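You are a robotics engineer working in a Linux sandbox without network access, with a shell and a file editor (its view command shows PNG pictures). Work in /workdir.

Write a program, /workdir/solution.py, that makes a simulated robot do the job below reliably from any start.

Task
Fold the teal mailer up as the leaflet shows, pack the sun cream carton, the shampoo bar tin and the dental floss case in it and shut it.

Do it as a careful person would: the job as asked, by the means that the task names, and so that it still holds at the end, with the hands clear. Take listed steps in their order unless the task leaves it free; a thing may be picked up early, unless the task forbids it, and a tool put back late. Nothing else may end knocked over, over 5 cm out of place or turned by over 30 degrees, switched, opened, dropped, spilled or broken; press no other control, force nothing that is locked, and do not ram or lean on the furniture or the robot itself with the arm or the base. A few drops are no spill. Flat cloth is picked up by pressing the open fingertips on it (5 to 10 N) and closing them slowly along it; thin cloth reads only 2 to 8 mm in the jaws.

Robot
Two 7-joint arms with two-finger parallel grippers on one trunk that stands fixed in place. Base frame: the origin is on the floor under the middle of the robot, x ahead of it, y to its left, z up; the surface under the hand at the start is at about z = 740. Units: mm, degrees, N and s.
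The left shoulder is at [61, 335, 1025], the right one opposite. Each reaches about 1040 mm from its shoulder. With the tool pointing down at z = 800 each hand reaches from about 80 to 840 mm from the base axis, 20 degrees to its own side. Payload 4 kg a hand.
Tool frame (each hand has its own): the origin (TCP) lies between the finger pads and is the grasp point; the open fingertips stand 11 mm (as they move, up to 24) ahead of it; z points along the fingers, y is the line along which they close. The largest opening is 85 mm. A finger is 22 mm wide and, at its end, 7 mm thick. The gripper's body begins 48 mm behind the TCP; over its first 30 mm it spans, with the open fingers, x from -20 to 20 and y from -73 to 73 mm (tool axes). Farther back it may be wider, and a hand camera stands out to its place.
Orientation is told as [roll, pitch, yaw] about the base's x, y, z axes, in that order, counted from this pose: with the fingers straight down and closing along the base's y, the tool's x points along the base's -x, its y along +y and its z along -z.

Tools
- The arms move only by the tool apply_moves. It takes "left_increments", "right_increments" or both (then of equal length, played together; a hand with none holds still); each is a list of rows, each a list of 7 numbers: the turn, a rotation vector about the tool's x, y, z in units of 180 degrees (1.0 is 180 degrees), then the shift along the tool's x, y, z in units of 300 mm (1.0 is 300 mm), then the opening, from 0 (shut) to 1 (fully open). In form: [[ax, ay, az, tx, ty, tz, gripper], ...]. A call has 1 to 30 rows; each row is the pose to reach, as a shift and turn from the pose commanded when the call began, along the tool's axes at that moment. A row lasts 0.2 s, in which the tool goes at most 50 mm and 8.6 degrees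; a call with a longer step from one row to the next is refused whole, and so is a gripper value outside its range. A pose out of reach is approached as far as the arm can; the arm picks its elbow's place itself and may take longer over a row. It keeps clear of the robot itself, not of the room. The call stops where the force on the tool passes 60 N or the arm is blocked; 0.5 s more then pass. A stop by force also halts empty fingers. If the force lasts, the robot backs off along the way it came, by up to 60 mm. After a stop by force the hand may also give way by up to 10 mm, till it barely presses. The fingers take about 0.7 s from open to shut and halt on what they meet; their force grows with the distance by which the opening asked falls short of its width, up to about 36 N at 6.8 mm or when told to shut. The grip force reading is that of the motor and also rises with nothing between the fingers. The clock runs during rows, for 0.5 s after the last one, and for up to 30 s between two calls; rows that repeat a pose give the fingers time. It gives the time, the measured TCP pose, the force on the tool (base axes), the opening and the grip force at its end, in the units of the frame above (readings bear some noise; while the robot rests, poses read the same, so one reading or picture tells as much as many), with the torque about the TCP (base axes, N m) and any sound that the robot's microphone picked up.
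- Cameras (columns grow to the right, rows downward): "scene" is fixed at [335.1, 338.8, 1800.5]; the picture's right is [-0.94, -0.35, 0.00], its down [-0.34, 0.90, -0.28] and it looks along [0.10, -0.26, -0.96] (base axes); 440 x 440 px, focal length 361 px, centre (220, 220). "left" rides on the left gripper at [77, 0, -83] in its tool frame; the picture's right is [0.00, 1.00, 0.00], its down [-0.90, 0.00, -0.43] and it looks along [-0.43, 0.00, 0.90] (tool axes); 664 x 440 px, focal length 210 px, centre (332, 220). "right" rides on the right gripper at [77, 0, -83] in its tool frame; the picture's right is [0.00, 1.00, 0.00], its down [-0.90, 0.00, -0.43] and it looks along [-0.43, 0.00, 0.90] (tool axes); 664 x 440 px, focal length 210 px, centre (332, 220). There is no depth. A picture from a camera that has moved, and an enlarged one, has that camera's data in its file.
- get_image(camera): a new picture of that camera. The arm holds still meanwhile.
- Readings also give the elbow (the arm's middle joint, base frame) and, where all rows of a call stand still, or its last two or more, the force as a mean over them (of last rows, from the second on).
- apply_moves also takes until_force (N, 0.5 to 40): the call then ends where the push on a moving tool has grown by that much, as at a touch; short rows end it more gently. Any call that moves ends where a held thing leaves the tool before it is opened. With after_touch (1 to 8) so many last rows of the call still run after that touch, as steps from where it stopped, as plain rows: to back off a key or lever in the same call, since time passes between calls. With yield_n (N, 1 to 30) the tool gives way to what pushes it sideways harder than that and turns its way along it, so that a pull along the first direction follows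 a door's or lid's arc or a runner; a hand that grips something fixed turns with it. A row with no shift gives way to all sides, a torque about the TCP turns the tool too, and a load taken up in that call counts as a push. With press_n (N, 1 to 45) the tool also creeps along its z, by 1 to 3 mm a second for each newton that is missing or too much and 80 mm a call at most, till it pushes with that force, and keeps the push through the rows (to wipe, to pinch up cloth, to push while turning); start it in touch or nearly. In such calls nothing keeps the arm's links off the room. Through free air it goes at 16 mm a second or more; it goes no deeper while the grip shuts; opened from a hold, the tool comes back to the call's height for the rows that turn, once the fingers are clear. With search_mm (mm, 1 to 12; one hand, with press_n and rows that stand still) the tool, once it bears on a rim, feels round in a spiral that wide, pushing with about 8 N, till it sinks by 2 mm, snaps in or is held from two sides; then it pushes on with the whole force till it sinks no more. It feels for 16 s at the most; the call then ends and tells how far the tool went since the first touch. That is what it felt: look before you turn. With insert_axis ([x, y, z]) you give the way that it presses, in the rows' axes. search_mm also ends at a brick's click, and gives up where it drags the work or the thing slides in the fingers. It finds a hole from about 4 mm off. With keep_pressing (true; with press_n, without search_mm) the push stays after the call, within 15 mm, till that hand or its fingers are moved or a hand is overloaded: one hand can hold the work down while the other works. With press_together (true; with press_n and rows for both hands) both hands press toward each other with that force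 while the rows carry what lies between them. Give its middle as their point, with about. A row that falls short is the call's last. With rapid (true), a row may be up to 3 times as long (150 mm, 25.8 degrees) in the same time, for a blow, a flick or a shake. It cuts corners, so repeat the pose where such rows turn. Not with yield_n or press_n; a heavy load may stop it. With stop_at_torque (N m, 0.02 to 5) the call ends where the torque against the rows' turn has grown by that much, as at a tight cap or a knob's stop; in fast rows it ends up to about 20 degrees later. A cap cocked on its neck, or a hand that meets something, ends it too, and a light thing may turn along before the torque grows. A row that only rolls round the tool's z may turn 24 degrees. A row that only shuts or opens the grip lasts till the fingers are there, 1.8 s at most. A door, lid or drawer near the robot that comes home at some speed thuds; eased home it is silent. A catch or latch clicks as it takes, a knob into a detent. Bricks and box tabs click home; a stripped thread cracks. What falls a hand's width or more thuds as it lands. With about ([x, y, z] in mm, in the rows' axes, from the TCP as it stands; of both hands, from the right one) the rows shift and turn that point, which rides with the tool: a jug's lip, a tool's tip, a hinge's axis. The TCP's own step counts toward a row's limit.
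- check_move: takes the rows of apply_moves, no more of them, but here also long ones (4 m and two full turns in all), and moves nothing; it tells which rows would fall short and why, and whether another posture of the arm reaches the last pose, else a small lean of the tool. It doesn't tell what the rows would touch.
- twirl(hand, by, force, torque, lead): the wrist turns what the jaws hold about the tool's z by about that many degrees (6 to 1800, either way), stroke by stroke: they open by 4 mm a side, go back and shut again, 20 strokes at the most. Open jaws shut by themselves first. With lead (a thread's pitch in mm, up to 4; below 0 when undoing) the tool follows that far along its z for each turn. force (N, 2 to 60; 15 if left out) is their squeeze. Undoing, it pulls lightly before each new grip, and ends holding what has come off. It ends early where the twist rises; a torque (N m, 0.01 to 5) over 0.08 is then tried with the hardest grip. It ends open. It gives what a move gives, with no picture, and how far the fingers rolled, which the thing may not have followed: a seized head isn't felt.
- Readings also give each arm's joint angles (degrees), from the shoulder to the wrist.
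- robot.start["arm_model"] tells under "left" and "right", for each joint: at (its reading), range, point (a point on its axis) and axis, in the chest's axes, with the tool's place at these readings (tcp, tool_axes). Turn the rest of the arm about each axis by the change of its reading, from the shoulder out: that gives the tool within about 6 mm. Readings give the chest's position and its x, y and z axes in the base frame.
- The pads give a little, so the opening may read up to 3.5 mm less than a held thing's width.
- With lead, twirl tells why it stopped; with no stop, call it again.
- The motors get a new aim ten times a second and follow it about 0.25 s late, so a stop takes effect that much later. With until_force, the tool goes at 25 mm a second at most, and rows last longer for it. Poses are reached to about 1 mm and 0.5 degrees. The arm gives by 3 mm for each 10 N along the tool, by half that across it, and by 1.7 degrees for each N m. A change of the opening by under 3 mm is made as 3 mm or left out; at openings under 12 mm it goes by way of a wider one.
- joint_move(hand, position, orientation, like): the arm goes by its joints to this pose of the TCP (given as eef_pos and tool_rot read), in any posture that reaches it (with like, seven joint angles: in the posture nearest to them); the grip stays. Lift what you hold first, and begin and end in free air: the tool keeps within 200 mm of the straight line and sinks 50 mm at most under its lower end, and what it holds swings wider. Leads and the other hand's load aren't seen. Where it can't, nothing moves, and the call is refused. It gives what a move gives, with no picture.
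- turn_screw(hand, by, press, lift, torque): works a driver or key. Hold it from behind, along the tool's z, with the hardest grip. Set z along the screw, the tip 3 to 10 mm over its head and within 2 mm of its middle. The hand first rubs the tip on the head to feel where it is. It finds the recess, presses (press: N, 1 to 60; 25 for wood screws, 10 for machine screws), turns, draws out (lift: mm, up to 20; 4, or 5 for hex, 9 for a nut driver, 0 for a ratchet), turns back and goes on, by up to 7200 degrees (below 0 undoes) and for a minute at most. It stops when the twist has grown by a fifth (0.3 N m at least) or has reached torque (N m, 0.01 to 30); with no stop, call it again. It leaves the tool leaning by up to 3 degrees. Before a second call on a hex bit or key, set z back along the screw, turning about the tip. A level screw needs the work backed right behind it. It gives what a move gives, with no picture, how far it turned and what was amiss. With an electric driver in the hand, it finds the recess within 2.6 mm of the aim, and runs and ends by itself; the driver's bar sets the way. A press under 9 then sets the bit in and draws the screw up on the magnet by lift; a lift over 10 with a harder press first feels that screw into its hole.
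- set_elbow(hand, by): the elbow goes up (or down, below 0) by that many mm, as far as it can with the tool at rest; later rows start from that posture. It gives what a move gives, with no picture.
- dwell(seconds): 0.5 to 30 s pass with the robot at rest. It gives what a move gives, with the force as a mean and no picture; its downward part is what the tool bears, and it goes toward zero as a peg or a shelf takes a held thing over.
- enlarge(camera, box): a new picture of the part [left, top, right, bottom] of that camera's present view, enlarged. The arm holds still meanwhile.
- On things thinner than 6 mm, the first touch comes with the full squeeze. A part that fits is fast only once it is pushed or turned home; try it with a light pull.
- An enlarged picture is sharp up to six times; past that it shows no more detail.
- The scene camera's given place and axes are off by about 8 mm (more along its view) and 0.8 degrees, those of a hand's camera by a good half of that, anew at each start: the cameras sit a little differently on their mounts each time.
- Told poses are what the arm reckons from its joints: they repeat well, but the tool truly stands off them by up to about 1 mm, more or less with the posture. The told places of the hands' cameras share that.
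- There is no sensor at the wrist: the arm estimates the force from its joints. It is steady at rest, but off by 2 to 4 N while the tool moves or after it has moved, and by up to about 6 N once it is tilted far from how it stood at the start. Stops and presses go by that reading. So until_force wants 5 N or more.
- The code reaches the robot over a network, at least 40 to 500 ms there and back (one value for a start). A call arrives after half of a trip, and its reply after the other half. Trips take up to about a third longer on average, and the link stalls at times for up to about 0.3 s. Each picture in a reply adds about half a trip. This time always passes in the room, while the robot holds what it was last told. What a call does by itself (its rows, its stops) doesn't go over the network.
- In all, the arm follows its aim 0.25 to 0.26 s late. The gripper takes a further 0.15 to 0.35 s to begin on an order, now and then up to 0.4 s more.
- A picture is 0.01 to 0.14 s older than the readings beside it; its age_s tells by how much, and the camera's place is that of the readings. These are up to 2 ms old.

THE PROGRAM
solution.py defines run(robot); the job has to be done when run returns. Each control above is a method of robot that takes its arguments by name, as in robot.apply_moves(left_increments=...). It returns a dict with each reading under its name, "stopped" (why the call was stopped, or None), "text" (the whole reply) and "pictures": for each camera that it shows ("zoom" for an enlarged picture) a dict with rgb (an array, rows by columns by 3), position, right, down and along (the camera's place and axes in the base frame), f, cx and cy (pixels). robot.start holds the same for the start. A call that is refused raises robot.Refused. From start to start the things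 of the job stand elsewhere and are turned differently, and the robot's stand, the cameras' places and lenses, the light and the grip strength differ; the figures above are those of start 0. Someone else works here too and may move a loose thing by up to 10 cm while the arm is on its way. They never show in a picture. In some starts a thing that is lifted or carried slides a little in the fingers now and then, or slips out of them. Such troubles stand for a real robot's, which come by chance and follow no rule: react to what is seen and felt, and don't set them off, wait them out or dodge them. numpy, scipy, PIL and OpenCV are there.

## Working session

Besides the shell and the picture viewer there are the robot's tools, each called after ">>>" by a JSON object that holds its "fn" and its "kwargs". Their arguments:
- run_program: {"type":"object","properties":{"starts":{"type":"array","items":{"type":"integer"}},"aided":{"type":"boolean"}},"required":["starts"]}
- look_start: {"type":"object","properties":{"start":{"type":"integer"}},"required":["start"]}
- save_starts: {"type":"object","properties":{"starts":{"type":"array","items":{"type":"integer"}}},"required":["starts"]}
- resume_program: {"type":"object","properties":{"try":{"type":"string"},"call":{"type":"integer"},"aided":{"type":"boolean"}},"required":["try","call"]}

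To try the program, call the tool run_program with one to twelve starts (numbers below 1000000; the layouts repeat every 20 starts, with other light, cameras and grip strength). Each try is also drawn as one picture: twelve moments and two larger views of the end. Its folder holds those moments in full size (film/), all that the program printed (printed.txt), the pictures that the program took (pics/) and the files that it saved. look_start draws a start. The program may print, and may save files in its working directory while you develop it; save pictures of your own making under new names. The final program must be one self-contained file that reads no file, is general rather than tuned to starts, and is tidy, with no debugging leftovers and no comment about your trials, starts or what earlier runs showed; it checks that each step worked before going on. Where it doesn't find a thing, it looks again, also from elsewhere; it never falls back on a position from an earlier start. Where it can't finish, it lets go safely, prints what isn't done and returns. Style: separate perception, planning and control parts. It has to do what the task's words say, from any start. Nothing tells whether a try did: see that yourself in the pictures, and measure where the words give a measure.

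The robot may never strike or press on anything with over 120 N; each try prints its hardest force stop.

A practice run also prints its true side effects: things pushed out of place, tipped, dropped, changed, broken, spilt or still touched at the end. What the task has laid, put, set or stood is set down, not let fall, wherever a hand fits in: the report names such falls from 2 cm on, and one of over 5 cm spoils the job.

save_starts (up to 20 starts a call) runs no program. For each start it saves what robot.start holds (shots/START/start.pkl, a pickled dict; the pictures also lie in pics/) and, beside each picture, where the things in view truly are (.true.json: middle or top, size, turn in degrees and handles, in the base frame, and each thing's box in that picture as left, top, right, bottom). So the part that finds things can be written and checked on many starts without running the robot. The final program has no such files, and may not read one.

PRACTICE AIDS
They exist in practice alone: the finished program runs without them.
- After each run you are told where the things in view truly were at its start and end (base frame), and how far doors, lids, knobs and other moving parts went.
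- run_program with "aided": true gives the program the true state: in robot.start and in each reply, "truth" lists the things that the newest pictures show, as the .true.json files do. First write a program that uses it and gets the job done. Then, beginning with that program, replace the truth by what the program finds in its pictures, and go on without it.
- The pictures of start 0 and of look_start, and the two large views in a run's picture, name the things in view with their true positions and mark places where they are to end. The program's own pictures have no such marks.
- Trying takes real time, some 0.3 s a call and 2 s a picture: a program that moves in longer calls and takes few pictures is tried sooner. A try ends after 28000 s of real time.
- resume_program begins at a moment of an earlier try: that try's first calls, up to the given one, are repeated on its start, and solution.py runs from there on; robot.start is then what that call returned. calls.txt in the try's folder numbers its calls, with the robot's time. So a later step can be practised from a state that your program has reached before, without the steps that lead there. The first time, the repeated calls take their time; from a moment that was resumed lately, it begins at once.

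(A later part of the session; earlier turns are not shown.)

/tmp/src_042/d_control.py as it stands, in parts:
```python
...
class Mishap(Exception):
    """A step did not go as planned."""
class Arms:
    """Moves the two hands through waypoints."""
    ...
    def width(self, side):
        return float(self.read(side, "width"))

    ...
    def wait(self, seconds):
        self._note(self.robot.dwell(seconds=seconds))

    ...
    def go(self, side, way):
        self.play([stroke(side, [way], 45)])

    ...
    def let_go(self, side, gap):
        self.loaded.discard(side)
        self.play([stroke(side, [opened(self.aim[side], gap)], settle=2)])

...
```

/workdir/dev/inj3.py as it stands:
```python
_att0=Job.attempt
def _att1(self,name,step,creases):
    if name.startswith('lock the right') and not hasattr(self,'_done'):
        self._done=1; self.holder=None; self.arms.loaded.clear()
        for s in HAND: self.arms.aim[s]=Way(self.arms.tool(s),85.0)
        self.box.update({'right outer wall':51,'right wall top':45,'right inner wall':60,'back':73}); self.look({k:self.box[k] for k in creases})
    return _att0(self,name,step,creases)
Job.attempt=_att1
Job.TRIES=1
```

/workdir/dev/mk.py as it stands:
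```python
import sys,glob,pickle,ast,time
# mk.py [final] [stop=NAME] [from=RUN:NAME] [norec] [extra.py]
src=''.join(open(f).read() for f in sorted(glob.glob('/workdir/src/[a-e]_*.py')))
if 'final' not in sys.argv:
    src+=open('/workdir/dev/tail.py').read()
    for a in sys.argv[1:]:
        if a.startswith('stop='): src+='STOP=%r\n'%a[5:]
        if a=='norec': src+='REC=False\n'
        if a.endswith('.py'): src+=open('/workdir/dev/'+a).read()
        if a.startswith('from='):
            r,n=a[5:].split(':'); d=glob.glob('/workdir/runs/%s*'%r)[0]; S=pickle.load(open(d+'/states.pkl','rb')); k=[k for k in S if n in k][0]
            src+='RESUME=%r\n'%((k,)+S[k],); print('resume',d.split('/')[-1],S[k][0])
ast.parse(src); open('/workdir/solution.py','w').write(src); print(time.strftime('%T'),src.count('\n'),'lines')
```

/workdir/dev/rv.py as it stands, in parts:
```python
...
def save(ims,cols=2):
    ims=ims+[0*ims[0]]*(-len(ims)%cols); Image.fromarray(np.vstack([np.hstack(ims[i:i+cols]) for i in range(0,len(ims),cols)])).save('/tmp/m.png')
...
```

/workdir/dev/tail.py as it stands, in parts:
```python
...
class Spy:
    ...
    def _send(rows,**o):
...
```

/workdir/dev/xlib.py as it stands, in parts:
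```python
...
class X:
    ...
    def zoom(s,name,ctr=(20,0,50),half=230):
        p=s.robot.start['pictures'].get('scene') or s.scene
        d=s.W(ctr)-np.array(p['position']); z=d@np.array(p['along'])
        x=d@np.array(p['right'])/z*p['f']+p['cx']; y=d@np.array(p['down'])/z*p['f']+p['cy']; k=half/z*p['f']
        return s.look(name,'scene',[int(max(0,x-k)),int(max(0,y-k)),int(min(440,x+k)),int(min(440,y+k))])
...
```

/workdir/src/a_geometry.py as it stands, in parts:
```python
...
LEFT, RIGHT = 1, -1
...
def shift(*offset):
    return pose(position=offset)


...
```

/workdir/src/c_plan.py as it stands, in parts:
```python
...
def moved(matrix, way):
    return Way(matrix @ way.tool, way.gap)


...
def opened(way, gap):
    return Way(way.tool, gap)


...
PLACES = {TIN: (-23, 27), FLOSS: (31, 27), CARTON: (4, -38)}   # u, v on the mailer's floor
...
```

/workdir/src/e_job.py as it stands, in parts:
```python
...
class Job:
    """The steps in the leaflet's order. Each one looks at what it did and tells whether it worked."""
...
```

View /workdir/runs/064_start48/film.png

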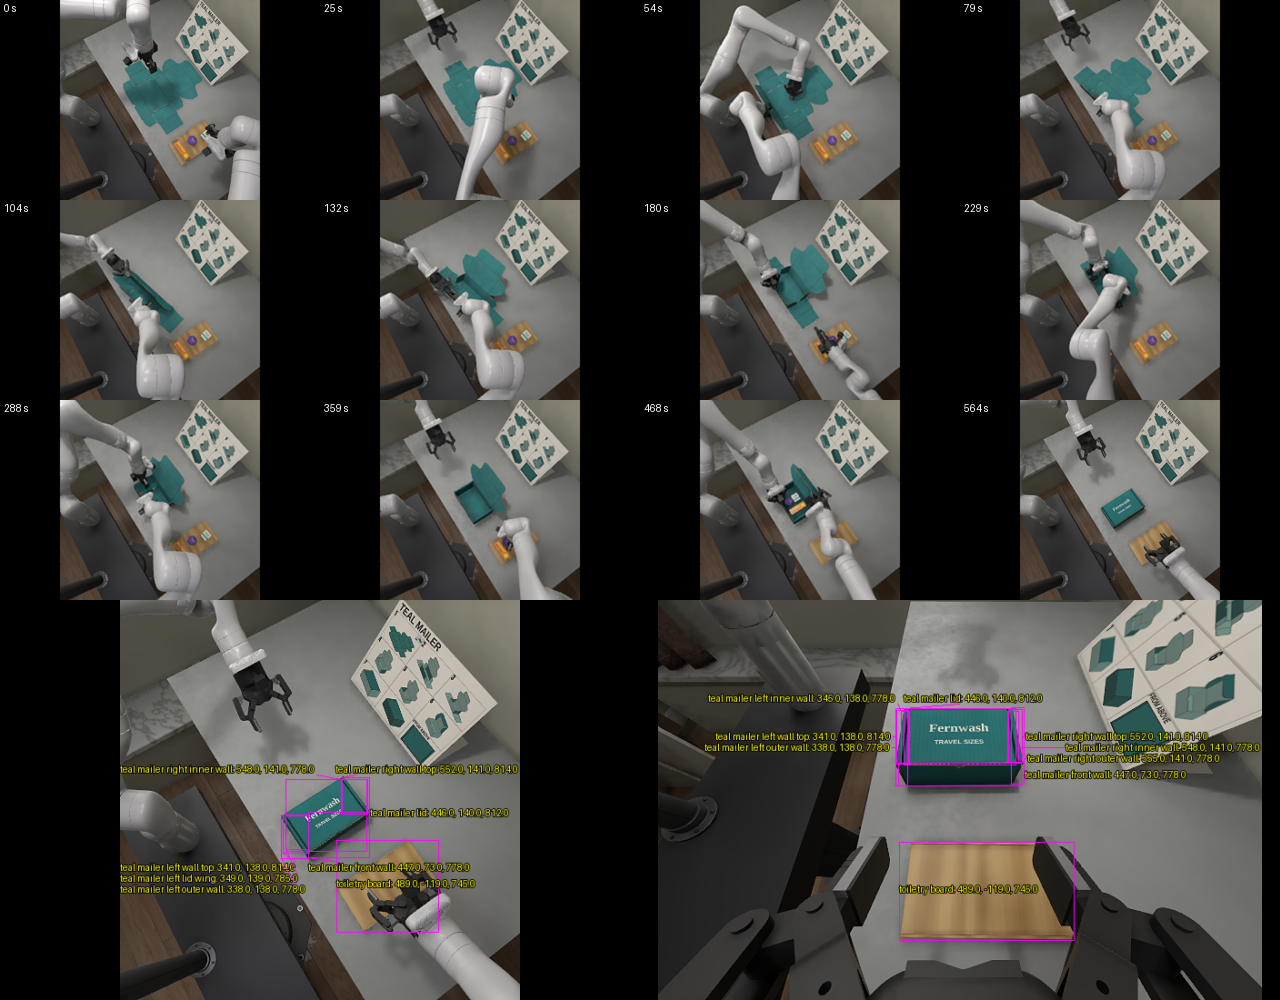

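```bash
cd /workdir/dev; cat ../runs/064_start48/printed.txt | tail -8; for s in 42 43 48 49 51; do grep -B7 -A1 "fingers missed it" ../runs/064_start$s/log.txt | grep -E "SEE|pick|!!" | cut -c1-190 | tail -5; done
```

```text
Could not lock the left wall: something is caught in the left fingers
Could not pack the shampoo bar tin: the fingers missed it
The mailer is folded, packed and shut.
171 SEE shamp m0.04 [-1 2] h83 f6 denta m0.08 [-2 0] h97 f6
172 pick R[139 -410 42] F[3 0 0] w73  
173 pick R[142 -409 22] F[2 0 10] w74 e7  
174 pick R[139 -411 7] F[-1 -1 5] w0  
!! Could not pack the shampoo bar tin: the fingers missed it
189 SEE denta m0.16 [-2 4] h6 f6
190 pick R[91 -389 40] F[0 -1 0] w70  
191 pick R[91 -389 15] F[0 -1 0] w70  
192 pick R[91 -390 7] F[0 -2 1] w0  
!! Could not pack the dental floss case: the fingers missed it
189 SEE shamp m0.05 [0 -1] h30 f6 sun c m0.17 [4 -2] h92 f6 denta m0.07 [-1 0] h5 f6
191 SEE shamp m0.04 [-1 0] h148 f6 sun c m0.17 [2 0] h92 f6 denta m0.10 [-1 3] h5 f6
192 pick R[64 -309 43] F[1 -2 0] w74  
193 pick R[64 -308 27] F[1 -1 2] w74 e10  stopped in row 6 (right hand): the force on the tool changed by as much as 
!! Could not pack the shampoo bar tin: the fingers missed it
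211 SEE sun c m0.13 [1 -4] h95 f6
213 SEE sun c m0.08 [0 1] h96 f6
214 pick R[166 -357 42] F[1 0 1] w56  
215 pick R[166 -357 28] F[0 0 3] w56 e14  stopped in row 6 (right hand): the force on the tool changed by as much as 
!! Could not pack the sun cream carton: the fingers missed it
203 SEE sun c m0.18 [1 -1] h100 f6
205 SEE sun c m0.08 [0 3] h100 f6
206 pick R[6 -406 42] F[-3 0 0] w56  
207 pick R[10 -405 27] F[-4 0 2] w56 e13  stopped in row 6 (right hand): the force on the tool changed by as much as 
!! Could not pack the sun cream carton: the fingers missed it
```

```bash
cd /workdir; ls runs/00[2-6]*/pics | grep -i zoom | head; ls /tmp/*.png | head -40; ls runs/002*/ runs/002*/pics | head -30
```

```text
002_zoom.json
002_zoom.png
003_zoom.json
003_zoom.png
004_zoom.json
004_zoom.png
005_zoom.json
005_zoom.png
006_zoom.json
006_zoom.png
/tmp/a.png
/tmp/b.png
/tmp/g.png
/tmp/m.png
/tmp/o.png
runs/002_start16/:
calls.txt
film
film.png
l0.png
pics
printed.txt
s0.png
solution.py

runs/002_start16/pics:
000_left.json
000_left.png
000_right.json
000_right.png
000_scene.json
000_scene.png
002_left.json
002_left.png
003_scene.json
003_scene.png
```

```bash
cd /workdir; ls runs/00*/pics/*zoom.png; python3 -c "
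from PIL import Image
import glob
for f in sorted(glob.glob('runs/00*/pics/*zoom.png'))[:12]: print(f, Image.open(f).size)
print(Image.open('runs/002_start16/l0.png').size)"
```

```text
runs/003_start16/pics/002_zoom.png
runs/003_start16/pics/003_zoom.png
runs/003_start16/pics/004_zoom.png
runs/003_start16/pics/005_zoom.png
runs/003_start16/pics/006_zoom.png
runs/003_start16/pics/008_zoom.png
runs/003_start16/pics/009_zoom.png
runs/003_start16/pics/013_zoom.png
runs/004_start16/pics/003_zoom.png
runs/004_start16/pics/004_zoom.png
runs/004_start16/pics/005_zoom.png
runs/004_start16/pics/006_zoom.png
runs/004_start16/pics/010_zoom.png
runs/004_start16/pics/011_zoom.png
runs/004_start16/pics/012_zoom.png
runs/004_start16/pics/013_zoom.png
runs/004_start16/pics/016_zoom.png
runs/004_start16/pics/017_zoom.png
runs/004_start16/pics/019_zoom.png
runs/004_start16/pics/020_zoom.png
runs/004_start16/pics/023_zoom.png
runs/004_start16/pics/024_zoom.png
runs/004_start16/pics/025_zoom.png
runs/004_start16/pics/026_zoom.png
runs/006_start16/pics/006_zoom.png
runs/006_start16/pics/008_zoom.png
runs/006_start16/pics/011_zoom.png
runs/006_start16/pics/015_zoom.png
runs/006_start16/pics/017_zoom.png
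runs/006_start16/pics/020_zoom.png
runs/007_start16/pics/007_zoom.png
runs/007_start16/pics/030_zoom.png
runs/007_start16/pics/044_zoom.png
runs/008_start1/pics/010_zoom.png
runs/008_start1/pics/034_zoom.png
runs/008_start1/pics/049_zoom.png
runs/009_start1/pics/010_zoom.png
runs/009_start1/pics/026_zoom.png
runs/009_start1/pics/041_zoom.png
runs/003_start16/pics/002_zoom.png (664, 440)
runs/003_start16/pics/003_zoom.png (664, 440)
runs/003_start16/pics/004_zoom.png (664, 440)
runs/003_start16/pics/005_zoom.png (664, 440)
runs/003_start16/pics/006_zoom.png (664, 440)
runs/003_start16/pics/008_zoom.png (664, 440)
runs/003_start16/pics/009_zoom.png (664, 440)
runs/003_start16/pics/013_zoom.png (664, 440)
runs/004_start16/pics/003_zoom.png (664, 440)
runs/004_start16/pics/004_zoom.png (664, 440)
runs/004_start16/pics/005_zoom.png (664, 440)
runs/004_start16/pics/006_zoom.png (664, 440)
(664, 440)
```

```bash
cd /workdir; python3 -c "
from PIL import Image
fs=['runs/003_start16/pics/00%d_zoom.png'%i for i in (2,3,4,5)]
m=Image.new('RGB',(1328,880))
for i,f in enumerate(fs): m.paste(Image.open(f),((i%2)*664,(i//2)*440))
m.save('/tmp/leaf.png')"
```

```text
(no output)
```

View /tmp/leaf.png

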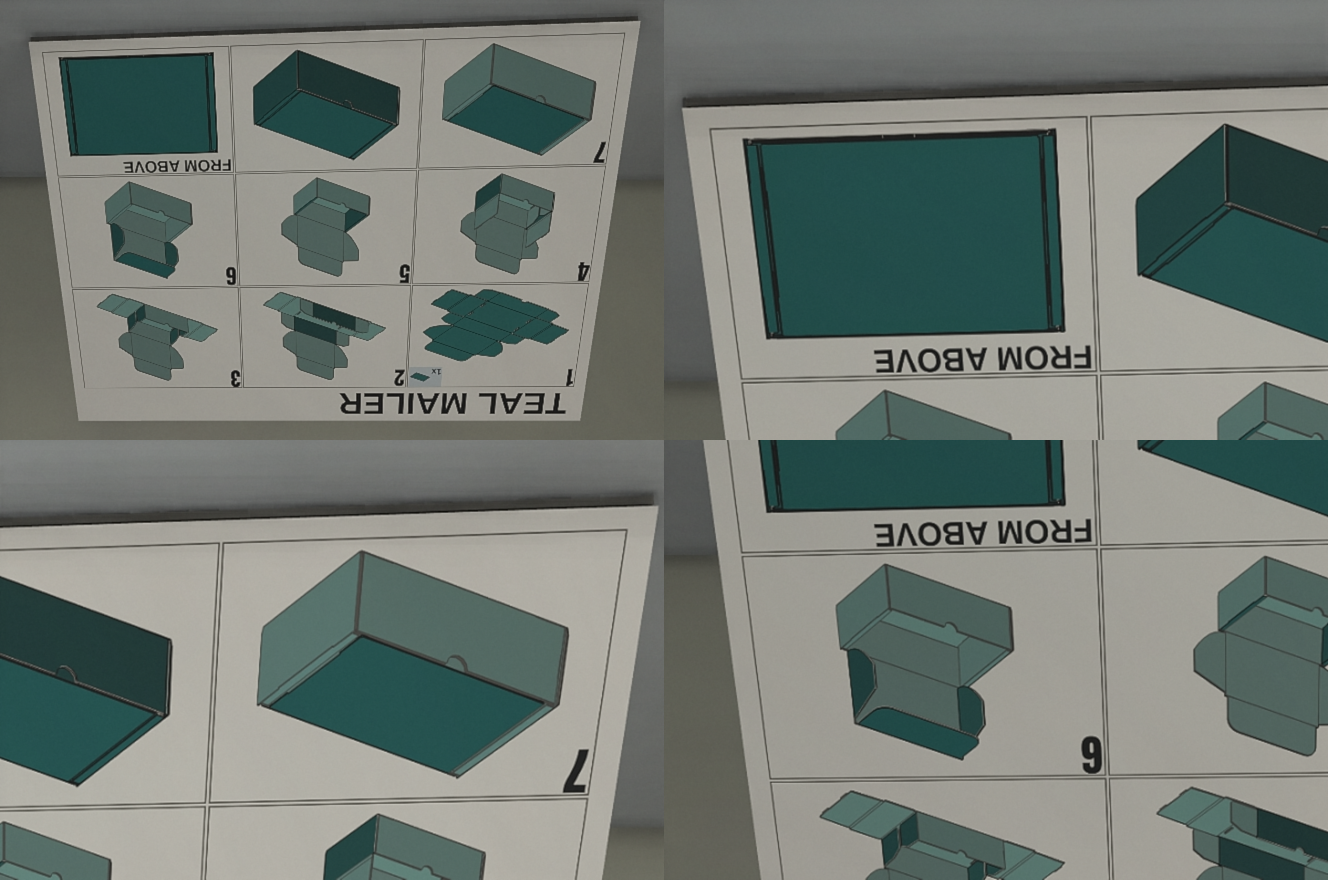

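```bash
cd /workdir/dev; grep -n "^== \|^!!" ../runs/047_start38/log.txt | head -20; python3 mk.py "from=047_start38:lock the right" stop=crease inj3.py; grep -E "^1(3[6-9]|4[0-2]) " ../runs/047_start38/log.txt | cut -c1-150
```

```text
1:== find the mailer call 0 t=0 edge None
9:== fold up the front wall call 14 t=31 edge 312
30:== fold up the back wall call 38 t=77 edge 312
49:== fold in the left ears call 57 t=120 edge 312
63:== fold in the right ears call 69 t=147 edge 312
88:== crease the right wall call 91 t=187 edge 312
98:== lock the right wall call 99 t=209 edge 312
138:!! Could not lock the right wall: it does not look right
174:== crease the left wall call 174 t=358 edge 312
190:== lock the left wall call 187 t=383 edge 312
197:!! Could not lock the left wall: stopped in row 4 (left hand): the force on the tool passed its limit at 66 N (the readings are from after the stop); the commanded pose is now the measured one
216:!! Could not lock the left wall: stopped in row 4 (left hand): the force on the tool passed its limit at 69 N (the readings are from after the stop); the commanded pose is now the measured one
235:!! Could not lock the left wall: stopped in row 4 (left hand): the force on the tool passed its limit at 66 N (the readings are from after the stop); the commanded pose is now the measured one
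254:!! Could not lock the left wall: stopped in row 4 (left hand): the force on the tool passed its limit at 67 N (the readings are from after the stop); the commanded pose is now the measured one
273:!! Could not lock the left wall: stopped in row 4 (left hand): the force on the tool passed its limit at 66 N (the readings are from after the stop); the commanded pose is now the measured one
292:!! Could not lock the left wall: stopped in row 4 (left hand): the force on the tool passed its limit at 70 N (the readings are from after the stop); the commanded pose is now the measured one
300:!! Not done: lock the left wall, slide the mailer over for packing, pack the shampoo bar tin, pack the dental floss case, pack the sun cream carton, fold the tuck flap, fold in the right wing, fold in the left wing, shut the lid
301:== end t=562 B=66 rBE=85 rO=50 F=83 L=-21 lBE=85 lO=51 rW=42 rG=0 rFE=87 lI=53 lW=15 lFE=87 lG=1 rI=64 T=-0 sun c[19 -378 16] shamp[99 -368 15] denta[184 -390 14]
resume 047_start38 99
10:30:39 1720 lines
136 park R[0 -242 234] F[1 1 0] w85  
138 LOOK fit_ 2: s0.90 err[-0.0 -0.2 0.5] B=73/73 rO=53/51 rW=64/42 rI=73/59 0.2s
140 LOOK fit_ 2: s0.87 err[0.2 -0.2 0.5] rO=53/51 rW=55/42 rI=71/59 0.2s
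141 hold R[-68 -40 38] F[1 0 1] w51 [0 0 -1 0]  
142 hold R[-68 -39 35] F[1 -1 0] w3 F=90 [-1 0 -1 0]  
```

```bash
cd /workdir/dev; python3 mk.py "from=047_start38:lock the right" stop=slide inj3.py
```

```text
resume 047_start38 99
10:30:48 1720 lines
```

>>> {"fn": "resume_program", "kwargs": {"try": "047_start38", "call": 140, "aided": true}}

```text
start 38: the program ran to its end; ended at 404 s after 55 calls; force stops 0; side effects: post box front is still touched; picture: runs/065_start38/film.png
truly, at the start (base frame, mm): teal mailer middle [443.0, 238.0, 741.0], turned -85.0 degrees; sun cream carton middle [475.0, -141.0, 756.0], turned -86.0 degrees; teal mailer inside top [447.0, 238.0, 743.0], turned -85.0 degrees; shampoo bar tin middle [555.0, -128.0, 755.0], turned -97.0 degrees; dental floss case middle [640.0, -147.0, 754.0], turned -83.0 degrees; teal mailer back wall middle [546.0, 248.0, 741.0], turned to -0.0 degrees (shut 90.0, open 0.0); toiletry board middle [560.0, -140.0, 745.0], turned -89.0 degrees; teal mailer right back ear middle [557.0, 113.0, 741.0], turned to 0.0 degrees (shut 90.0, open 0.0); teal mailer right outer wall middle [457.0, 93.0, 741.0], turned to 0.0 degrees (shut 90.0, open 0.0); teal mailer front wall middle [341.0, 228.0, 741.0], turned to 0.0 degrees (shut 90.0, open 0.0); teal mailer lid middle [646.0, 257.0, 741.0], turned to 0.0 degrees (shut 90.0, open 0.0); teal mailer left back ear middle [531.0, 382.0, 741.0], turned to 0.0 degrees (shut 90.0, open 0.0); teal mailer left outer wall middle [429.0, 382.0, 741.0], turned to 0.0 degrees (shut 90.0, open 0.0); teal mailer right wall top middle [461.0, 54.0, 741.0], turned to 0.0 degrees (shut 90.0, open 0.0); teal mailer right lid wing middle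 [659.0, 133.0, 741.0], turned to 0.0 degrees (shut 90.0, open 0.0); teal mailer right front ear middle [355.0, 94.0, 741.0], turned to -0.0 degrees (shut 90.0, open 0.0)
truly, at the end (base frame, mm): teal mailer middle [442.0, 240.0, 742.0], turned -90.0 degrees; sun cream carton middle [475.0, -141.0, 756.0], turned -86.0 degrees; teal mailer inside top [446.0, 240.0, 743.0], turned -90.0 degrees; shampoo bar tin middle [555.0, -128.0, 755.0], turned -97.0 degrees; dental floss case middle [640.0, -147.0, 754.0], turned -83.0 degrees; teal mailer front wall middle [376.0, 241.0, 778.0], turned to 89.9 degrees (shut 90.0, open 0.0); teal mailer right inner wall middle [442.0, 139.0, 779.0], turned to 91.3 degrees (shut 90.0, open 0.0); teal mailer right wall top middle [442.0, 135.0, 815.0], turned to 88.1 degrees (shut 90.0, open 0.0); teal mailer right outer wall middle [442.0, 132.0, 778.0], turned to 89.6 degrees (shut 90.0, open 0.0); teal mailer right back ear middle [478.0, 135.0, 777.0], turned to 89.6 degrees (shut 90.0, open 0.0); teal mailer back wall middle [509.0, 240.0, 778.0], turned to 89.6 degrees (shut 90.0, open 0.0); teal mailer left inner wall middle [443.0, 342.0, 778.0], turned to 87.4 degrees (shut 90.0, open 0.0); teal mailer left wall top middle [443.0, 345.0, 814.0], turned to 92.0 degrees (shut 90.0, open 0.0); teal mailer left outer wall middle [443.0, 349.0, 778.0], turned to 89.6 degrees (shut 90.0, open 0.0); teal mailer lid middle [533.0, 240.0, 875.0], turned to -21.1 degrees (shut 90.0, open 0.0); teal mailer left lid wing middle [534.0, 364.0, 876.0], turned to 0.7 degrees (shut 90.0, open 0.0)
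truly, parts that move: teal mailer back wall turns from 90 (shut) to 0 (open) degrees: -0 at the start, -0 to 89.6 on the way, 89.6 at the end; teal mailer right back ear turns from 90 (shut) to 0 (open) degrees: 0 at the start, 0 to 89.6 on the way, 89.6 at the end; teal mailer right outer wall turns from 90 (shut) to 0 (open) degrees: 0 at the start, 0 to 90 on the way, 89.6 at the end; teal mailer front wall turns from 90 (shut) to 0 (open) degrees: 0 at the start, 0 to 90.2 on the way, 89.9 at the end; teal mailer lid turns from 90 (shut) to 0 (open) degrees: 0 at the start, -21.5 to 0 on the way, -21.1 at the end; teal mailer left back ear turns from 90 (shut) to 0 (open) degrees: 0 at the start, 0 to 90 on the way, 89.6 at the end; teal mailer left outer wall turns from 90 (shut) to 0 (open) degrees: 0 at the start, 0 to 90.3 on the way, 89.6 at the end; teal mailer right wall top turns from 90 (shut) to 0 (open) degrees: 0 at the start, 0 to 88.7 on the way, 88.1 at the end
```

```bash
cd /workdir/dev; W=190 ./lg 065 "roll_wall|lock_wall|LOOK|!!|==" | head -60
```

```text
## 065_start38
== lock the right wall call 99 t=286 edge 312
101 LOOK fit_ 2: s0.91 err[-0.1 0.2 0.5] rO=53/51 rW=48/42 rI=63/59 0.2s
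104 lock_wall L[26 107 84] F[-2 1 0] w76 bf?/89.7  
105 lock_wall L[0 107 71] F[1 1 6] w76 bf?/89.9 z84.5 w76.0  
108 roll_wall R[-8 -150 52] F[3 0 2] w60 bf?/? z59.6 w60.4  
109 roll_wall R[-9 -92 79] F[1 -2 0] w60 q[5 71 -71 95 -104 -31 83] rO=84 rBE=89 rFE=89 bf?/? z92.7 w60.4  
110 roll_wall R[-8 -88 47] F[1 -1 3] w49 q[27 70 -67 66 -119 -68 94] rW=52 rI=73 rO=87 bf?/89.4 z68.0 w49.2  
111 roll_wall R[-8 -93 9] F[0 0 4] w38 q[31 74 -64 62 -118 -71 95] rW=64 rI=94 bf?/89.4 z31.1 w38.0  
112 roll_wall R[-9 -98 8] F[-1 2 0] w25 q[32 74 -64 61 -118 -73 95] rI=102 rO=89 bf?/89.4 z31.7 w24.8 [0 -1 -1 0]  
113 roll_wall R[-8 -105 7] F[0 -1 1] w9 q[34 74 -63 58 -119 -77 96] rW=70 rI=110 bf?/89.5 z31.5 w9.2 [0 0 -1 0]  
114 roll_wall R[-9 -105 7] F[0 1 1] w16 q[34 74 -63 58 -119 -77 96] bf?/89.5 z31.6 w16.0  
115 roll_wall R[-9 -105 7] F[0 1 1] w9 q[34 74 -63 58 -119 -77 96] bf?/89.5 z31.5 w9.2  
116 roll_wall R[-8 -105 4] F[0 0 2] w9 e22 q[34 74 -62 58 -119 -77 96] rW=88 rI=92 bf?/89.5 z28.1 w9.2 click, click stopped in row 16 (right hand): the force on the tool changed by as much a
117 roll_wall R[-8 -105 8] F[0 0 0] w42 q[33 74 -63 58 -119 -76 96] lBE=81 lFE=85 bf?/89.5 z29.8 w42.0 [1 0 -1 0]  
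118 roll_wall R[-7 -104 6] F[0 -2 2] w42 e22 q[33 74 -63 59 -118 -75 96] bf?/89.5 z28.1 w42.0  stopped in row 16 (right hand): the force on the tool changed by as much as
119 roll_wall R[-9 -105 100] F[0 0 0] w42 q[35 68 -65 52 -123 -86 100] bf?/?  
120 lock_wall L[0 104 71] F[-1 2 1] w76 lBE=87 bf?/? z84.8 w76.0  
121 lock_wall L[0 104 163] F[0 1 0] w76 bf?/89.5  
126 LOOK fit_ 2: s0.93 err[-0.8 -0.3 0.5] B=89/90 rO=90/90 rW=90/89 rI=90/91 0.2s
== crease the left wall call 126 t=344 edge 312
131 LOOK fit_ 1: s0.94 err[-0.0 -0.6 0.5] 0.1s
139 LOOK fit_ 1: s0.93 err[-0.3 -1.3 0.1] lO=38/85 lW=2/5 lI=1/1 0.1s
== lock the left wall call 139 t=369 edge 312
140 roll_wall L[-9 219 58] F[-1 4 0] w0 lW=1 lO=38 bf89.5/89.8 z68.0 w0.0 [0 1 0 0]  
141 roll_wall L[-8 115 124] F[-1 4 0] w0 lI=4 lW=4 lBE=89 lO=86 bf?/89.8 [0 0 0 0]  
142 roll_wall L[-9 99 99] F[-1 3 5] w55 lI=13 lW=32 lO=90 bf?/89.8 [1 0 -1 0]  
143 roll_wall L[-9 88 48] F[-1 0 3] w49 lI=19 lW=99 bf89.5/89.8 z68.8 w49.2 [0 1 0 0]  
144 roll_wall L[-9 94 8] F[-1 0 3] w39 lI=58 bf89.5/89.8 z30.5 w38.8  
145 roll_wall L[-9 99 8] F[0 -3 2] w27 lI=74 lW=91 bf89.5/89.7 z32.0 w27.2 [0 2 0 0]  
146 roll_wall L[-8 107 9] F[0 -1 5] w9 lI=110 lW=70 bf89.5/89.6 z33.1 w9.2 [0 1 0 0]  
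147 roll_wall L[-9 107 9] F[-1 0 0] w16 lI=102 lW=78 bf89.5/89.7 z33.2 w16.4  
148 roll_wall L[-9 107 9] F[-1 0 1] w10 bf89.5/89.7 z33.2 w9.6  
149 roll_wall L[-9 106 3] F[-2 1 3] w9 e21 lI=90 lW=91 bf89.5/89.8 z27.2 w9.2 click, click stopped in row 11 (left hand): the force on the tool changed by as much as 
150 roll_wall L[-8 105 8] F[-2 0 0] w42 bf89.5/89.8 z30.4 w42.0  
151 roll_wall L[-7 105 5] F[-2 0 4] w42 e21 lI=87 bf89.5/89.9 z27.4 w42.0 [0 0 0 0]  stopped in row 12 (left hand): the force on the tool changed by as much as 
152 roll_wall L[-8 105 101] F[-2 -1 1] w42 bf?/89.9 [0 1 0 0]  
154 LOOK fit_ 1: s0.94 err[0.3 -2.0 0.2] B=90/90 lO=94/90 lW=90/92 lI=90/87 0.2s
== end t=404 rW=88 rI=91 rG=-0 lG=1 lI=87 rO=90 rBE=90 rFE=90 lW=92 lBE=90 lFE=90 F=90 B=90 L=-21 lO=90 T=-0 sun c[33 -381 16] shamp[113 -368 15] denta[198 -387 14]
```

```bash
cd /workdir/dev; cat inj1.py; echo ------; cat inj2.py; echo; grep -h '^!!' ../runs/0[34]*/log.txt ../runs/06[2-4]*/log.txt | grep -v "folded, packed" | cut -c1-90 | sed 's/[0-9]\+/N/g' | sort | uniq -c | sort -rn | head -30; grep -l "slipped out" ../runs/*/log.txt
```

```text
_pr=plan_roll; _cuts={RIGHT:[5],LEFT:[7]}
class _Boom(list):
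    pass
_play=Arms.play
def plan_roll(side,bent):
    r=_pr(side,bent)
    if _cuts[side]: r=r[:_cuts[side].pop(0)]+['boom']
    return r
def _p(self,strokes,frame=np.eye(4),**o):
    for s in strokes:
        if s=='boom': raise Mishap('injected')
        _play(self,[s],frame,**o)
Arms.play=_p
_pk=Job.pick
def _pick(self,item):
    w=_pk(self,item); self.sight_items(); return w
Job.pick=_pick
------
def run(robot):
    import pickle
    spy=Spy(robot); job=Job(spy); arms=job.arms
    name,_,d=RESUME; d=pickle.loads(d); vars(job).update(d['job']); job.box.update(dict(x=job.box['x'],y=job.box['y']))
    job.box.update(BOX); F=frame_of(job.box); Fi=inverse(F)
    def show(tag):
        t=spy.state(); out=[tag]
        for s in HAND: out.append('%s%s F%s T%s w%.0f q%s'%(HAND[s][0],I(apply(Fi@arms.tool(s),tip_reach(min(85,arms.width(s)))*W)),I(arms.read(s,'wrist_force')),np.round(arms.read(s,'torque'),1),arms.width(s),I(arms.read(s,'elbow'))))
        if t: out+=['%s=%.0f'%(short(k),t[k]) for k in wall(RIGHT)+ears(LEFT)+['back','front'] if k in t]+['tilt %.1f'%t['tilt']]
        print(*out,(arms.reading.get('stopped') or '')[:50])
    arms.aim[RIGHT]=moved(F,wall_finger(RIGHT,63,52,80,49))
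    for el,w,g in [(90,7,38),(90,11,38),(86,10,38),(86,10,40),(84,11,39)]:
      for dv in (-2,0,2):
        try:
            job.play([stroke(RIGHT,[wall_finger(RIGHT,74.5+dv,36,el,g),wall_finger(RIGHT,74.5+dv,w,el,g)],6,settle=1)])
            t=spy.state(); print(el,w,g,dv,'tipw %.1f'%(apply(Fi@arms.tool(RIGHT),tip_reach(g)*W)[2]-(w-g/2*cos(el))),I(arms.read(RIGHT,'wrist_force')),'ff %.0f'%arms.read(RIGHT,'finger_force'),*['%s=%.0f'%(short(k),t[k]) for k in wall(RIGHT)],'y %.0f'%t['y'])
            job.play([stroke(RIGHT,[wall_finger(RIGHT,72+dv,36,el,g+3)],10)])
        except Mishap as e: print(e)
BOX={'x': 440.7683221176889, 'y': 302.2115919924368, 'yaw': 0.09659160402213855}

      7 !! Could not pack the shampoo bar tin: the fingers missed it
      7 !! Could not lock the left wall: stopped in row N (left hand): the force on the tool passe
      7 !! Could not lock the left wall: it does not look right
      6 !! Could not pack the dental floss case: the fingers missed it
      6 !! Could not pack the dental floss case: something is in its way
      4 !! Could not lock the right wall: the fingers missed the front wall
      3 !! Not done: lock the left wall, slide the mailer over for packing, pack the shampoo bar t
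      3 !! Could not pack the sun cream carton: the fingers missed it
      3 !! Could not pack the sun cream carton: stopped in row N (right hand): the held thing lef
      3 !! Could not pack the dental floss case: stopped in row N (right hand): the held thing lef
      3 !! Could not lock the right wall: the mailer is not where or as it should be
      3 !! Could not lock the right wall: it does not look right
      2 !! Not done: lock the right wall, crease the left wall, lock the left wall, slide the mail
      2 !! Could not pack the shampoo bar tin: stopped in row N (right hand): the held thing left 
      2 !! Could not pack the shampoo bar tin: it is nowhere to be seen
      2 !! Could not lock the right wall: injected
      2 !! Could not fold up the back wall: the fingers missed the wing
      1 !! Not done: pack the shampoo bar tin, pack the dental floss case, pack the sun cream cart
      1 !! Not done: pack the dental floss case, pack the sun cream carton, fold the tuck flap, fo
      1 !! Could not pack the sun cream carton: stopped in row N (right hand): the held thing left
      1 !! Could not pack the shampoo bar tin: it does not look right
      1 !! Could not pack the dental floss case: stopped in row N (right hand): the held thing le
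      1 !! Could not lock the right wall: stopped in row N (left hand): the force on the tool pass
      1 !! Could not lock the right wall: something is caught in the right fingers
      1 !! Could not lock the left wall: something is caught in the left fingers
      1 !! Could not lock the left wall: injected
      1 !! Could not fold up the back wall: stopped in row N (right hand): the held thing left the
```

```bash
cd /workdir/dev; grep -H -B2 "^!! Could not pack.*held thing" ../runs/*/log.txt | grep -v '^--' | sed 's#../runs/##; s#/log.txt##' | cut -c1-170 | grep -v "SEE\|LOOK" | head -50
```

```text
036_start6-189 pick R[-69 -414 116] F[-1 3 2] w35  
036_start6-190 pack R[4 -156 111] F[0 2 1] w0 e145 thud stopped in row 16 (right hand): the held thing left the tool; the commanded
036_start6:!! Could not pack the sun cream carton: stopped in row 16 (right hand): the held thing left the tool; the commanded pose is now the measured one
036_start6-210 pick R[5 -214 109] F[-1 2 0] w35  
036_start6-211 pack R[4 -229 109] F[0 2 0] w19 e188 thud stopped in row 7 (right hand): the held thing left the tool; the commanded 
036_start6:!! Could not pack the sun cream carton: stopped in row 7 (right hand): the held thing left the tool; the commanded pose is now the measured one
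042_start11-192 pick R[171 -394 42] F[-1 1 -2] w50 inhand[-2 0 17] t0  
042_start11-193 pack R[75 -303 43] F[-1 2 -1] w39 e336  stopped in row 7 (right hand): the held thing left the tool; the commanded 
042_start11:!! Could not pack the dental floss case: stopped in row 7 (right hand): the held thing left the tool; the commanded pose is now the measured one
043_start16-211 pick R[142 -336 42] F[0 0 -2] w44 inhand[-2 0 17] t0  
043_start16-212 travel R[87 -298 42] F[0 0 -1] w9 e67  stopped in row 6 (right hand): the held thing left the tool; the commanded 
043_start16:!! Could not pack the dental floss case: stopped in row 6 (right hand): the held thing left the tool; the commanded pose is now the measured one
043_start27-213 pick R[-79 -415 42] F[0 -1 0] w36 inhand[-2 0 16] t0  
043_start27-214 travel R[-5 -274 43] F[-1 0 0] w19 e16  stopped in row 10 (right hand): the held thing left the tool; the commanded
043_start27:!! Could not pack the sun cream carton: stopped in row 10 (right hand): the held thing left the tool; the commanded pose is now the measured one
047_start30-181 pack R[-23 -190 99] F[-1 -2 -2] w46  
047_start30-182 pack R[-23 -188 96] F[0 -2 0] w0 e215  stopped in row 1 (right hand): the held thing left the tool; the commanded 
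047_start30:!! Could not pack the shampoo bar tin: stopped in row 1 (right hand): the held thing left the tool; the commanded pose is now the measured one
047_start31-194 pick R[171 -394 42] F[0 -3 0] w50 inhand[-1 -1 16] t0  
047_start31-195 travel R[36 -266 42] F[0 -1 -1] w0 e8  stopped in row 10 (right hand): the held thing left the tool; the commanded
047_start31:!! Could not pack the dental floss case: stopped in row 10 (right hand): the held thing left the tool; the commanded pose is now the measured one
047_start34-179 pick R[44 -377 43] F[0 1 0] w53 inhand[0 1 15] t0  
047_start34-180 travel R[-23 -261 42] F[-2 1 1] w32 inhand[3 1 56] t0  stopped in row 8 (right hand): the held thing left the tool; the commanded 
047_start34:!! Could not pack the shampoo bar tin: stopped in row 8 (right hand): the held thing left the tool; the commanded pose is now the measured one
047_start34-249 pick R[-33 -405 43] F[0 1 -2] w35 inhand[2 0 17] t0  
047_start34-250 travel R[3 -261 44] F[0 0 -1] w24  stopped in row 10 (right hand): the held thing left the tool; the commanded
047_start34:!! Could not pack the sun cream carton: stopped in row 10 (right hand): the held thing left the tool; the commanded pose is now the measured one
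047_start36-198 pack R[32 -191 97] F[-1 -2 0] w13  stopped in row 3 (right hand): the held thing left the tool; the commanded 
047_start36:!! Could not pack the dental floss case: stopped in row 3 (right hand): the held thing left the tool; the commanded pose is now the measured one
```

```bash
cd /workdir/dev; cat > inj4.py <<'E'
_push0=Arms.push; _pack0=Job.pack; _cur={}
def _pack1(self,item):
    _cur['item']=item; _cur['job']=self; return _pack0(self,item)
Job.pack=_pack1
def _push1(self,side,way,newtons,step):
    item=_cur.get('item')
    if newtons==10 and item is not None and DROPS.get(item.name[:5]) is not None:
        v=DROPS.pop(item.name[:5]); job=_cur['job']
        self.go(RIGHT,moved(shift(0,v-PLACES[item][1],0),self.aim[RIGHT]))
        self.let_go(RIGHT,self.width(RIGHT)+12); self.wait(1.0); self.loaded.add(RIGHT)
        self.aim[RIGHT]=opened(self.aim[RIGHT],0); self._send([{RIGHT:self.aim[RIGHT]}]*3)
        raise Mishap('injected drop')
    return _push0(self,side,way,newtons,step)
Arms.push=_push1
E
echo "DROPS={'shamp':-72,'denta':-95,'sun c':-85}" > dr.py; python3 mk.py "from=064_start44:pack the shampoo" "stop=fold the tuck" inj4.py dr.py
```

```text
resume 064_start44 165
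10:34:06 1726 lines
```

>>> {"fn": "resume_program", "kwargs": {"try": "064_start44", "call": 165, "aided": true}}

```text
start 44: the program ran to its end; ended at 492 s after 108 calls; force stops 1, the hardest at 67 N; side effects: post tin was dropped, not set down; shampoo bar tin was let fall 8 cm into its place; picture: runs/066_start44/film.png
truly, at the start (base frame, mm): teal mailer middle [474.0, 240.0, 741.0], turned -61.0 degrees; sun cream carton middle [429.0, -153.0, 756.0], turned -86.0 degrees; teal mailer inside top [477.0, 242.0, 743.0], turned -61.0 degrees; shampoo bar tin middle [508.0, -140.0, 755.0], turned -97.0 degrees; dental floss case middle [594.0, -159.0, 754.0], turned -83.0 degrees; teal mailer back wall middle [564.0, 289.0, 741.0], turned to -0.0 degrees (shut 90.0, open 0.0); teal mailer right outer wall middle [543.0, 113.0, 741.0], turned to 0.0 degrees (shut 90.0, open 0.0); teal mailer front wall middle [384.0, 191.0, 741.0], turned to 0.0 degrees (shut 90.0, open 0.0); teal mailer right back ear middle [628.0, 170.0, 741.0], turned to 0.0 degrees (shut 90.0, open 0.0); toiletry board middle [514.0, -152.0, 745.0], turned -89.0 degrees; teal mailer right front ear middle [449.0, 73.0, 741.0], turned to -0.0 degrees (shut 90.0, open 0.0); teal mailer right wall top middle [562.0, 78.0, 741.0], turned to 0.0 degrees (shut 90.0, open 0.0); teal mailer left outer wall middle [404.0, 367.0, 741.0], turned to 0.0 degrees (shut 90.0, open 0.0); teal mailer left back ear middle [498.0, 407.0, 741.0], turned to 0.0 degrees (shut 90.0, open 0.0); teal mailer right inner wall middle [581.0, 43.0, 741.0], turned to 0.0 degrees (shut 90.0, open 0.0); teal mailer lid middle [653.0, 338.0, 741.0], turned to 0.0 degrees (shut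 90.0, open 0.0)
truly, at the end (base frame, mm): teal mailer middle [426.0, 195.0, 741.0], turned -90.0 degrees; sun cream carton middle [429.0, -153.0, 756.0], turned -86.0 degrees; teal mailer inside top [430.0, 195.0, 743.0], turned -90.0 degrees; shampoo bar tin middle [388.0, 123.0, 752.0], turned -34.0 degrees; dental floss case middle [594.0, -159.0, 754.0], turned -83.0 degrees; teal mailer lid middle [517.0, 195.0, 875.0], turned to -21.3 degrees (shut 90.0, open 0.0); teal mailer tuck flap middle [553.0, 195.0, 966.0], turned to -0.0 degrees (shut 90.0, open 0.0); teal mailer right wall top middle [426.0, 90.0, 814.0], turned to 92.1 degrees (shut 90.0, open 0.0); teal mailer right lid wing middle [517.0, 70.0, 876.0], turned to 0.8 degrees (shut 90.0, open 0.0); teal mailer left lid wing middle [517.0, 319.0, 876.0], turned to 0.3 degrees (shut 90.0, open 0.0); teal mailer right inner wall middle [426.0, 93.0, 778.0], turned to 87.3 degrees (shut 90.0, open 0.0); teal mailer front wall middle [360.0, 195.0, 778.0], turned to 91.0 degrees (shut 90.0, open 0.0); teal mailer right outer wall middle [426.0, 86.0, 778.0], turned to 89.6 degrees (shut 90.0, open 0.0); teal mailer right back ear middle [462.0, 90.0, 777.0], turned to 89.6 degrees (shut 90.0, open 0.0); teal mailer left wall top middle [426.0, 300.0, 814.0], turned to 91.3 degrees (shut 90.0, open 0.0); teal mailer back wall middle [493.0, 195.0, 778.0], turned to 89.8 degrees (shut 90.0, open 0.0)
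truly, parts that move: teal mailer back wall turns from 90 (shut) to 0 (open) degrees: -0 at the start, -0 to 139.9 on the way, 89.8 at the end; teal mailer right outer wall turns from 90 (shut) to 0 (open) degrees: 0 at the start, -0.9 to 90.4 on the way, 89.6 at the end; teal mailer front wall turns from 90 (shut) to 0 (open) degrees: 0 at the start, 0 to 139.1 on the way, 91 at the end; teal mailer right back ear turns from 90 (shut) to 0 (open) degrees: 0 at the start, -0.9 to 161.4 on the way, 89.6 at the end; teal mailer right front ear turns from 90 (shut) to 0 (open) degrees: -0 at the start, -8.4 to 159.9 on the way, 89.6 at the end; teal mailer right wall top turns from 90 (shut) to 0 (open) degrees: 0 at the start, 0 to 98.2 on the way, 92.1 at the end; teal mailer left outer wall turns from 90 (shut) to 0 (open) degrees: 0 at the start, 0 to 90.3 on the way, 89.6 at the end; teal mailer left back ear turns from 90 (shut) to 0 (open) degrees: 0 at the start, -8.1 to 161.7 on the way, 89.6 at the end
Could not pack the shampoo bar tin: injected drop
Could not pack the shampoo bar tin: the fingers missed it
Could not pack the shampoo bar tin: the fingers missed it
Could not pack the shampoo bar tin: the fingers missed it
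Could not pack the shampoo bar tin: the fingers missed it
Could not pack the shampoo bar tin: the fingers missed it
Not done: pack the shampoo bar tin, pack the dental floss case, pack the sun cream carton, fold the tuck flap, fold in the right wing, fold in the left wing, shut the lid
```

```bash
cd /workdir/dev; W=170 ./lg 066 "SEE|!!|==|pick|pack|thud" | head -90
```

```text
## 066_start44
== pack the shampoo bar tin call 165 t=341 edge 312
167 SEE sun c m0.18 [1 0] h94 f6 denta m0.07 [-1 2] h7 f6 shamp m0.09 [0 1] h91 f6
169 SEE sun c m0.15 [2 0] h93 f6 denta m0.07 [-3 1] h7 f6 shamp m0.09 [-1 1] h75 f6
171 SEE sun c m0.11 [1 3] h93 f6 denta m0.21 [-2 4] h7 f6 shamp m0.08 [0 3] h120 f6
172 pick R[84 -339 43] F[0 -1 0] w74  
173 pick R[84 -339 15] F[0 0 1] w74  
174 pick R[85 -340 10] F[0 0 1] w52 inhand[-3 0 15] t0  
175 pick R[85 -339 42] F[-1 -1 -1] w52 inhand[-3 0 15] t0  
178 pack R[-24 -190 100] F[-1 0 -2] w52 inhand[-3 0 15] t0  
179 pack R[-24 28 101] F[0 0 0] w52 inhand[-3 0 15] t0  
180 pack R[-23 -72 100] F[-1 1 -3] w52 inhand[-3 0 16] t0  
181 pack R[-24 -71 103] F[-1 1 -2] w64 thud 
183 pack R[-23 -71 96] F[-1 1 -2] w0  
!! Could not pack the shampoo bar tin: injected drop
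191 SEE denta m0.05 [-2 2] h7 f6 sun c m0.15 [3 0] h93 f6
193 SEE denta m0.07 [-1 1] h7 f6
195 SEE denta m0.09 [-2 3] h7 f6 sun c m0.19 [1 1] h94 f6
197 SEE denta m0.12 [-1 3] h7 f6 sun c m0.24 [1 2] h93 f6
199 SEE
201 SEE shamp m0.16 [-1 1] h90 f3
203 SEE denta m0.21 [-2 5] h6 f6 shamp m0.11 [-1 0] h120 f3
205 SEE shamp m0.05 [-1 2] h166 f3
206 pick R[-26 -69 50] F[-4 -3 12] w77 e8 [11 19 4 0]  
207 pick R[-24 -67 45] F[0 1 11] w76 e31 [14 24 4 0]  stopped in row 5 (right hand): the force on the tool changed by as much as 
!! Could not pack the shampoo bar tin: the fingers missed it
215 SEE sun c m0.20 [-1 18] h93 f6 denta m0.32 [-2 4] h8 f6 shamp m0.15 [-2 0] h15 f3
217 SEE sun c m0.21 [-2 16] h93 f6 denta m0.14 [-2 5] h6 f6 shamp m0.12 [-1 0] h150 f3
219 SEE shamp m0.09 [0 2] h88 f3
220 pick R[-43 -71 73] F[-9 -15 50] w87 e28 rW=94 rI=86  
221 pick R[-42 -71 69] F[-1 -1 2] w74 e55 [11 -9 -1 0]  stopped in row 3 (right hand): the force on the tool passed its limit at 67
!! Could not pack the shampoo bar tin: the fingers missed it
229 SEE sun c m0.35 [-1 11] h94 f6 denta m0.20 [-2 6] h7 f6 shamp m0.08 [-1 1] h86 f3
231 SEE sun c m0.27 [-2 18] h94 f6 denta m0.14 [-2 4] h7 f6 shamp m0.12 [-2 1] h150 f3
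233 SEE shamp m0.07 [0 3] h15 f3
234 pick R[-43 -71 40] F[0 -2 -1] w73 [0 -3 -1 0]  
235 pick R[-44 -70 30] F[-1 -1 -1] w73 e17 [2 -4 -1 0]  stopped in row 6 (right hand): the force on the tool changed by as much as 
!! Could not pack the shampoo bar tin: the fingers missed it
243 SEE sun c m0.22 [-1 9] h94 f6 denta m0.28 [-7 5] h98 f6 shamp m0.13 [-1 1] h92 f3
245 SEE shamp m0.08 [0 3] h92 f3
246 pick R[-43 -71 40] F[-1 -1 0] w73 [0 -2 -1 0]  
247 pick R[-45 -69 29] F[-3 0 4] w69 e17 [3 -2 -1 0]  stopped in row 6 (right hand): the force on the tool changed by as much as 
!! Could not pack the shampoo bar tin: the fingers missed it
264 SEE sun c m0.29 [1 10] h94 f6 denta m0.17 [1 4] h8 f6 shamp m0.11 [-2 -1] h132 f3
266 SEE sun c m0.34 [-1 10] h94 f6 denta m0.12 [-2 5] h6 f6 shamp m0.10 [-1 0] h150 f3
268 SEE shamp m0.10 [0 2] h99 f3
269 pick R[-44 -72 41] F[0 -1 0] w73 rW=92 [-1 -3 -1 0]  
270 pick R[-44 -71 30] F[0 0 0] w73 e17 [2 -3 -1 0]  stopped in row 6 (right hand): the force on the tool changed by as much as 
!! Could not pack the shampoo bar tin: the fingers missed it
!! Not done: pack the shampoo bar tin, pack the dental floss case, pack the sun cream carton, fold the tuck flap, fold in the right wing, fold in the left wing, shut the 
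== end t=492 lG=0 rG=1 lW=91 rW=92 lO=90 rO=90 lI=88 lBE=90 lFE=90 rI=87 rBE=90 T=-0 L=-21 B=90 F=91 rFE=90 sun c[3 -348 16] shamp[-38 -72 12] denta[168 -354 14]
```

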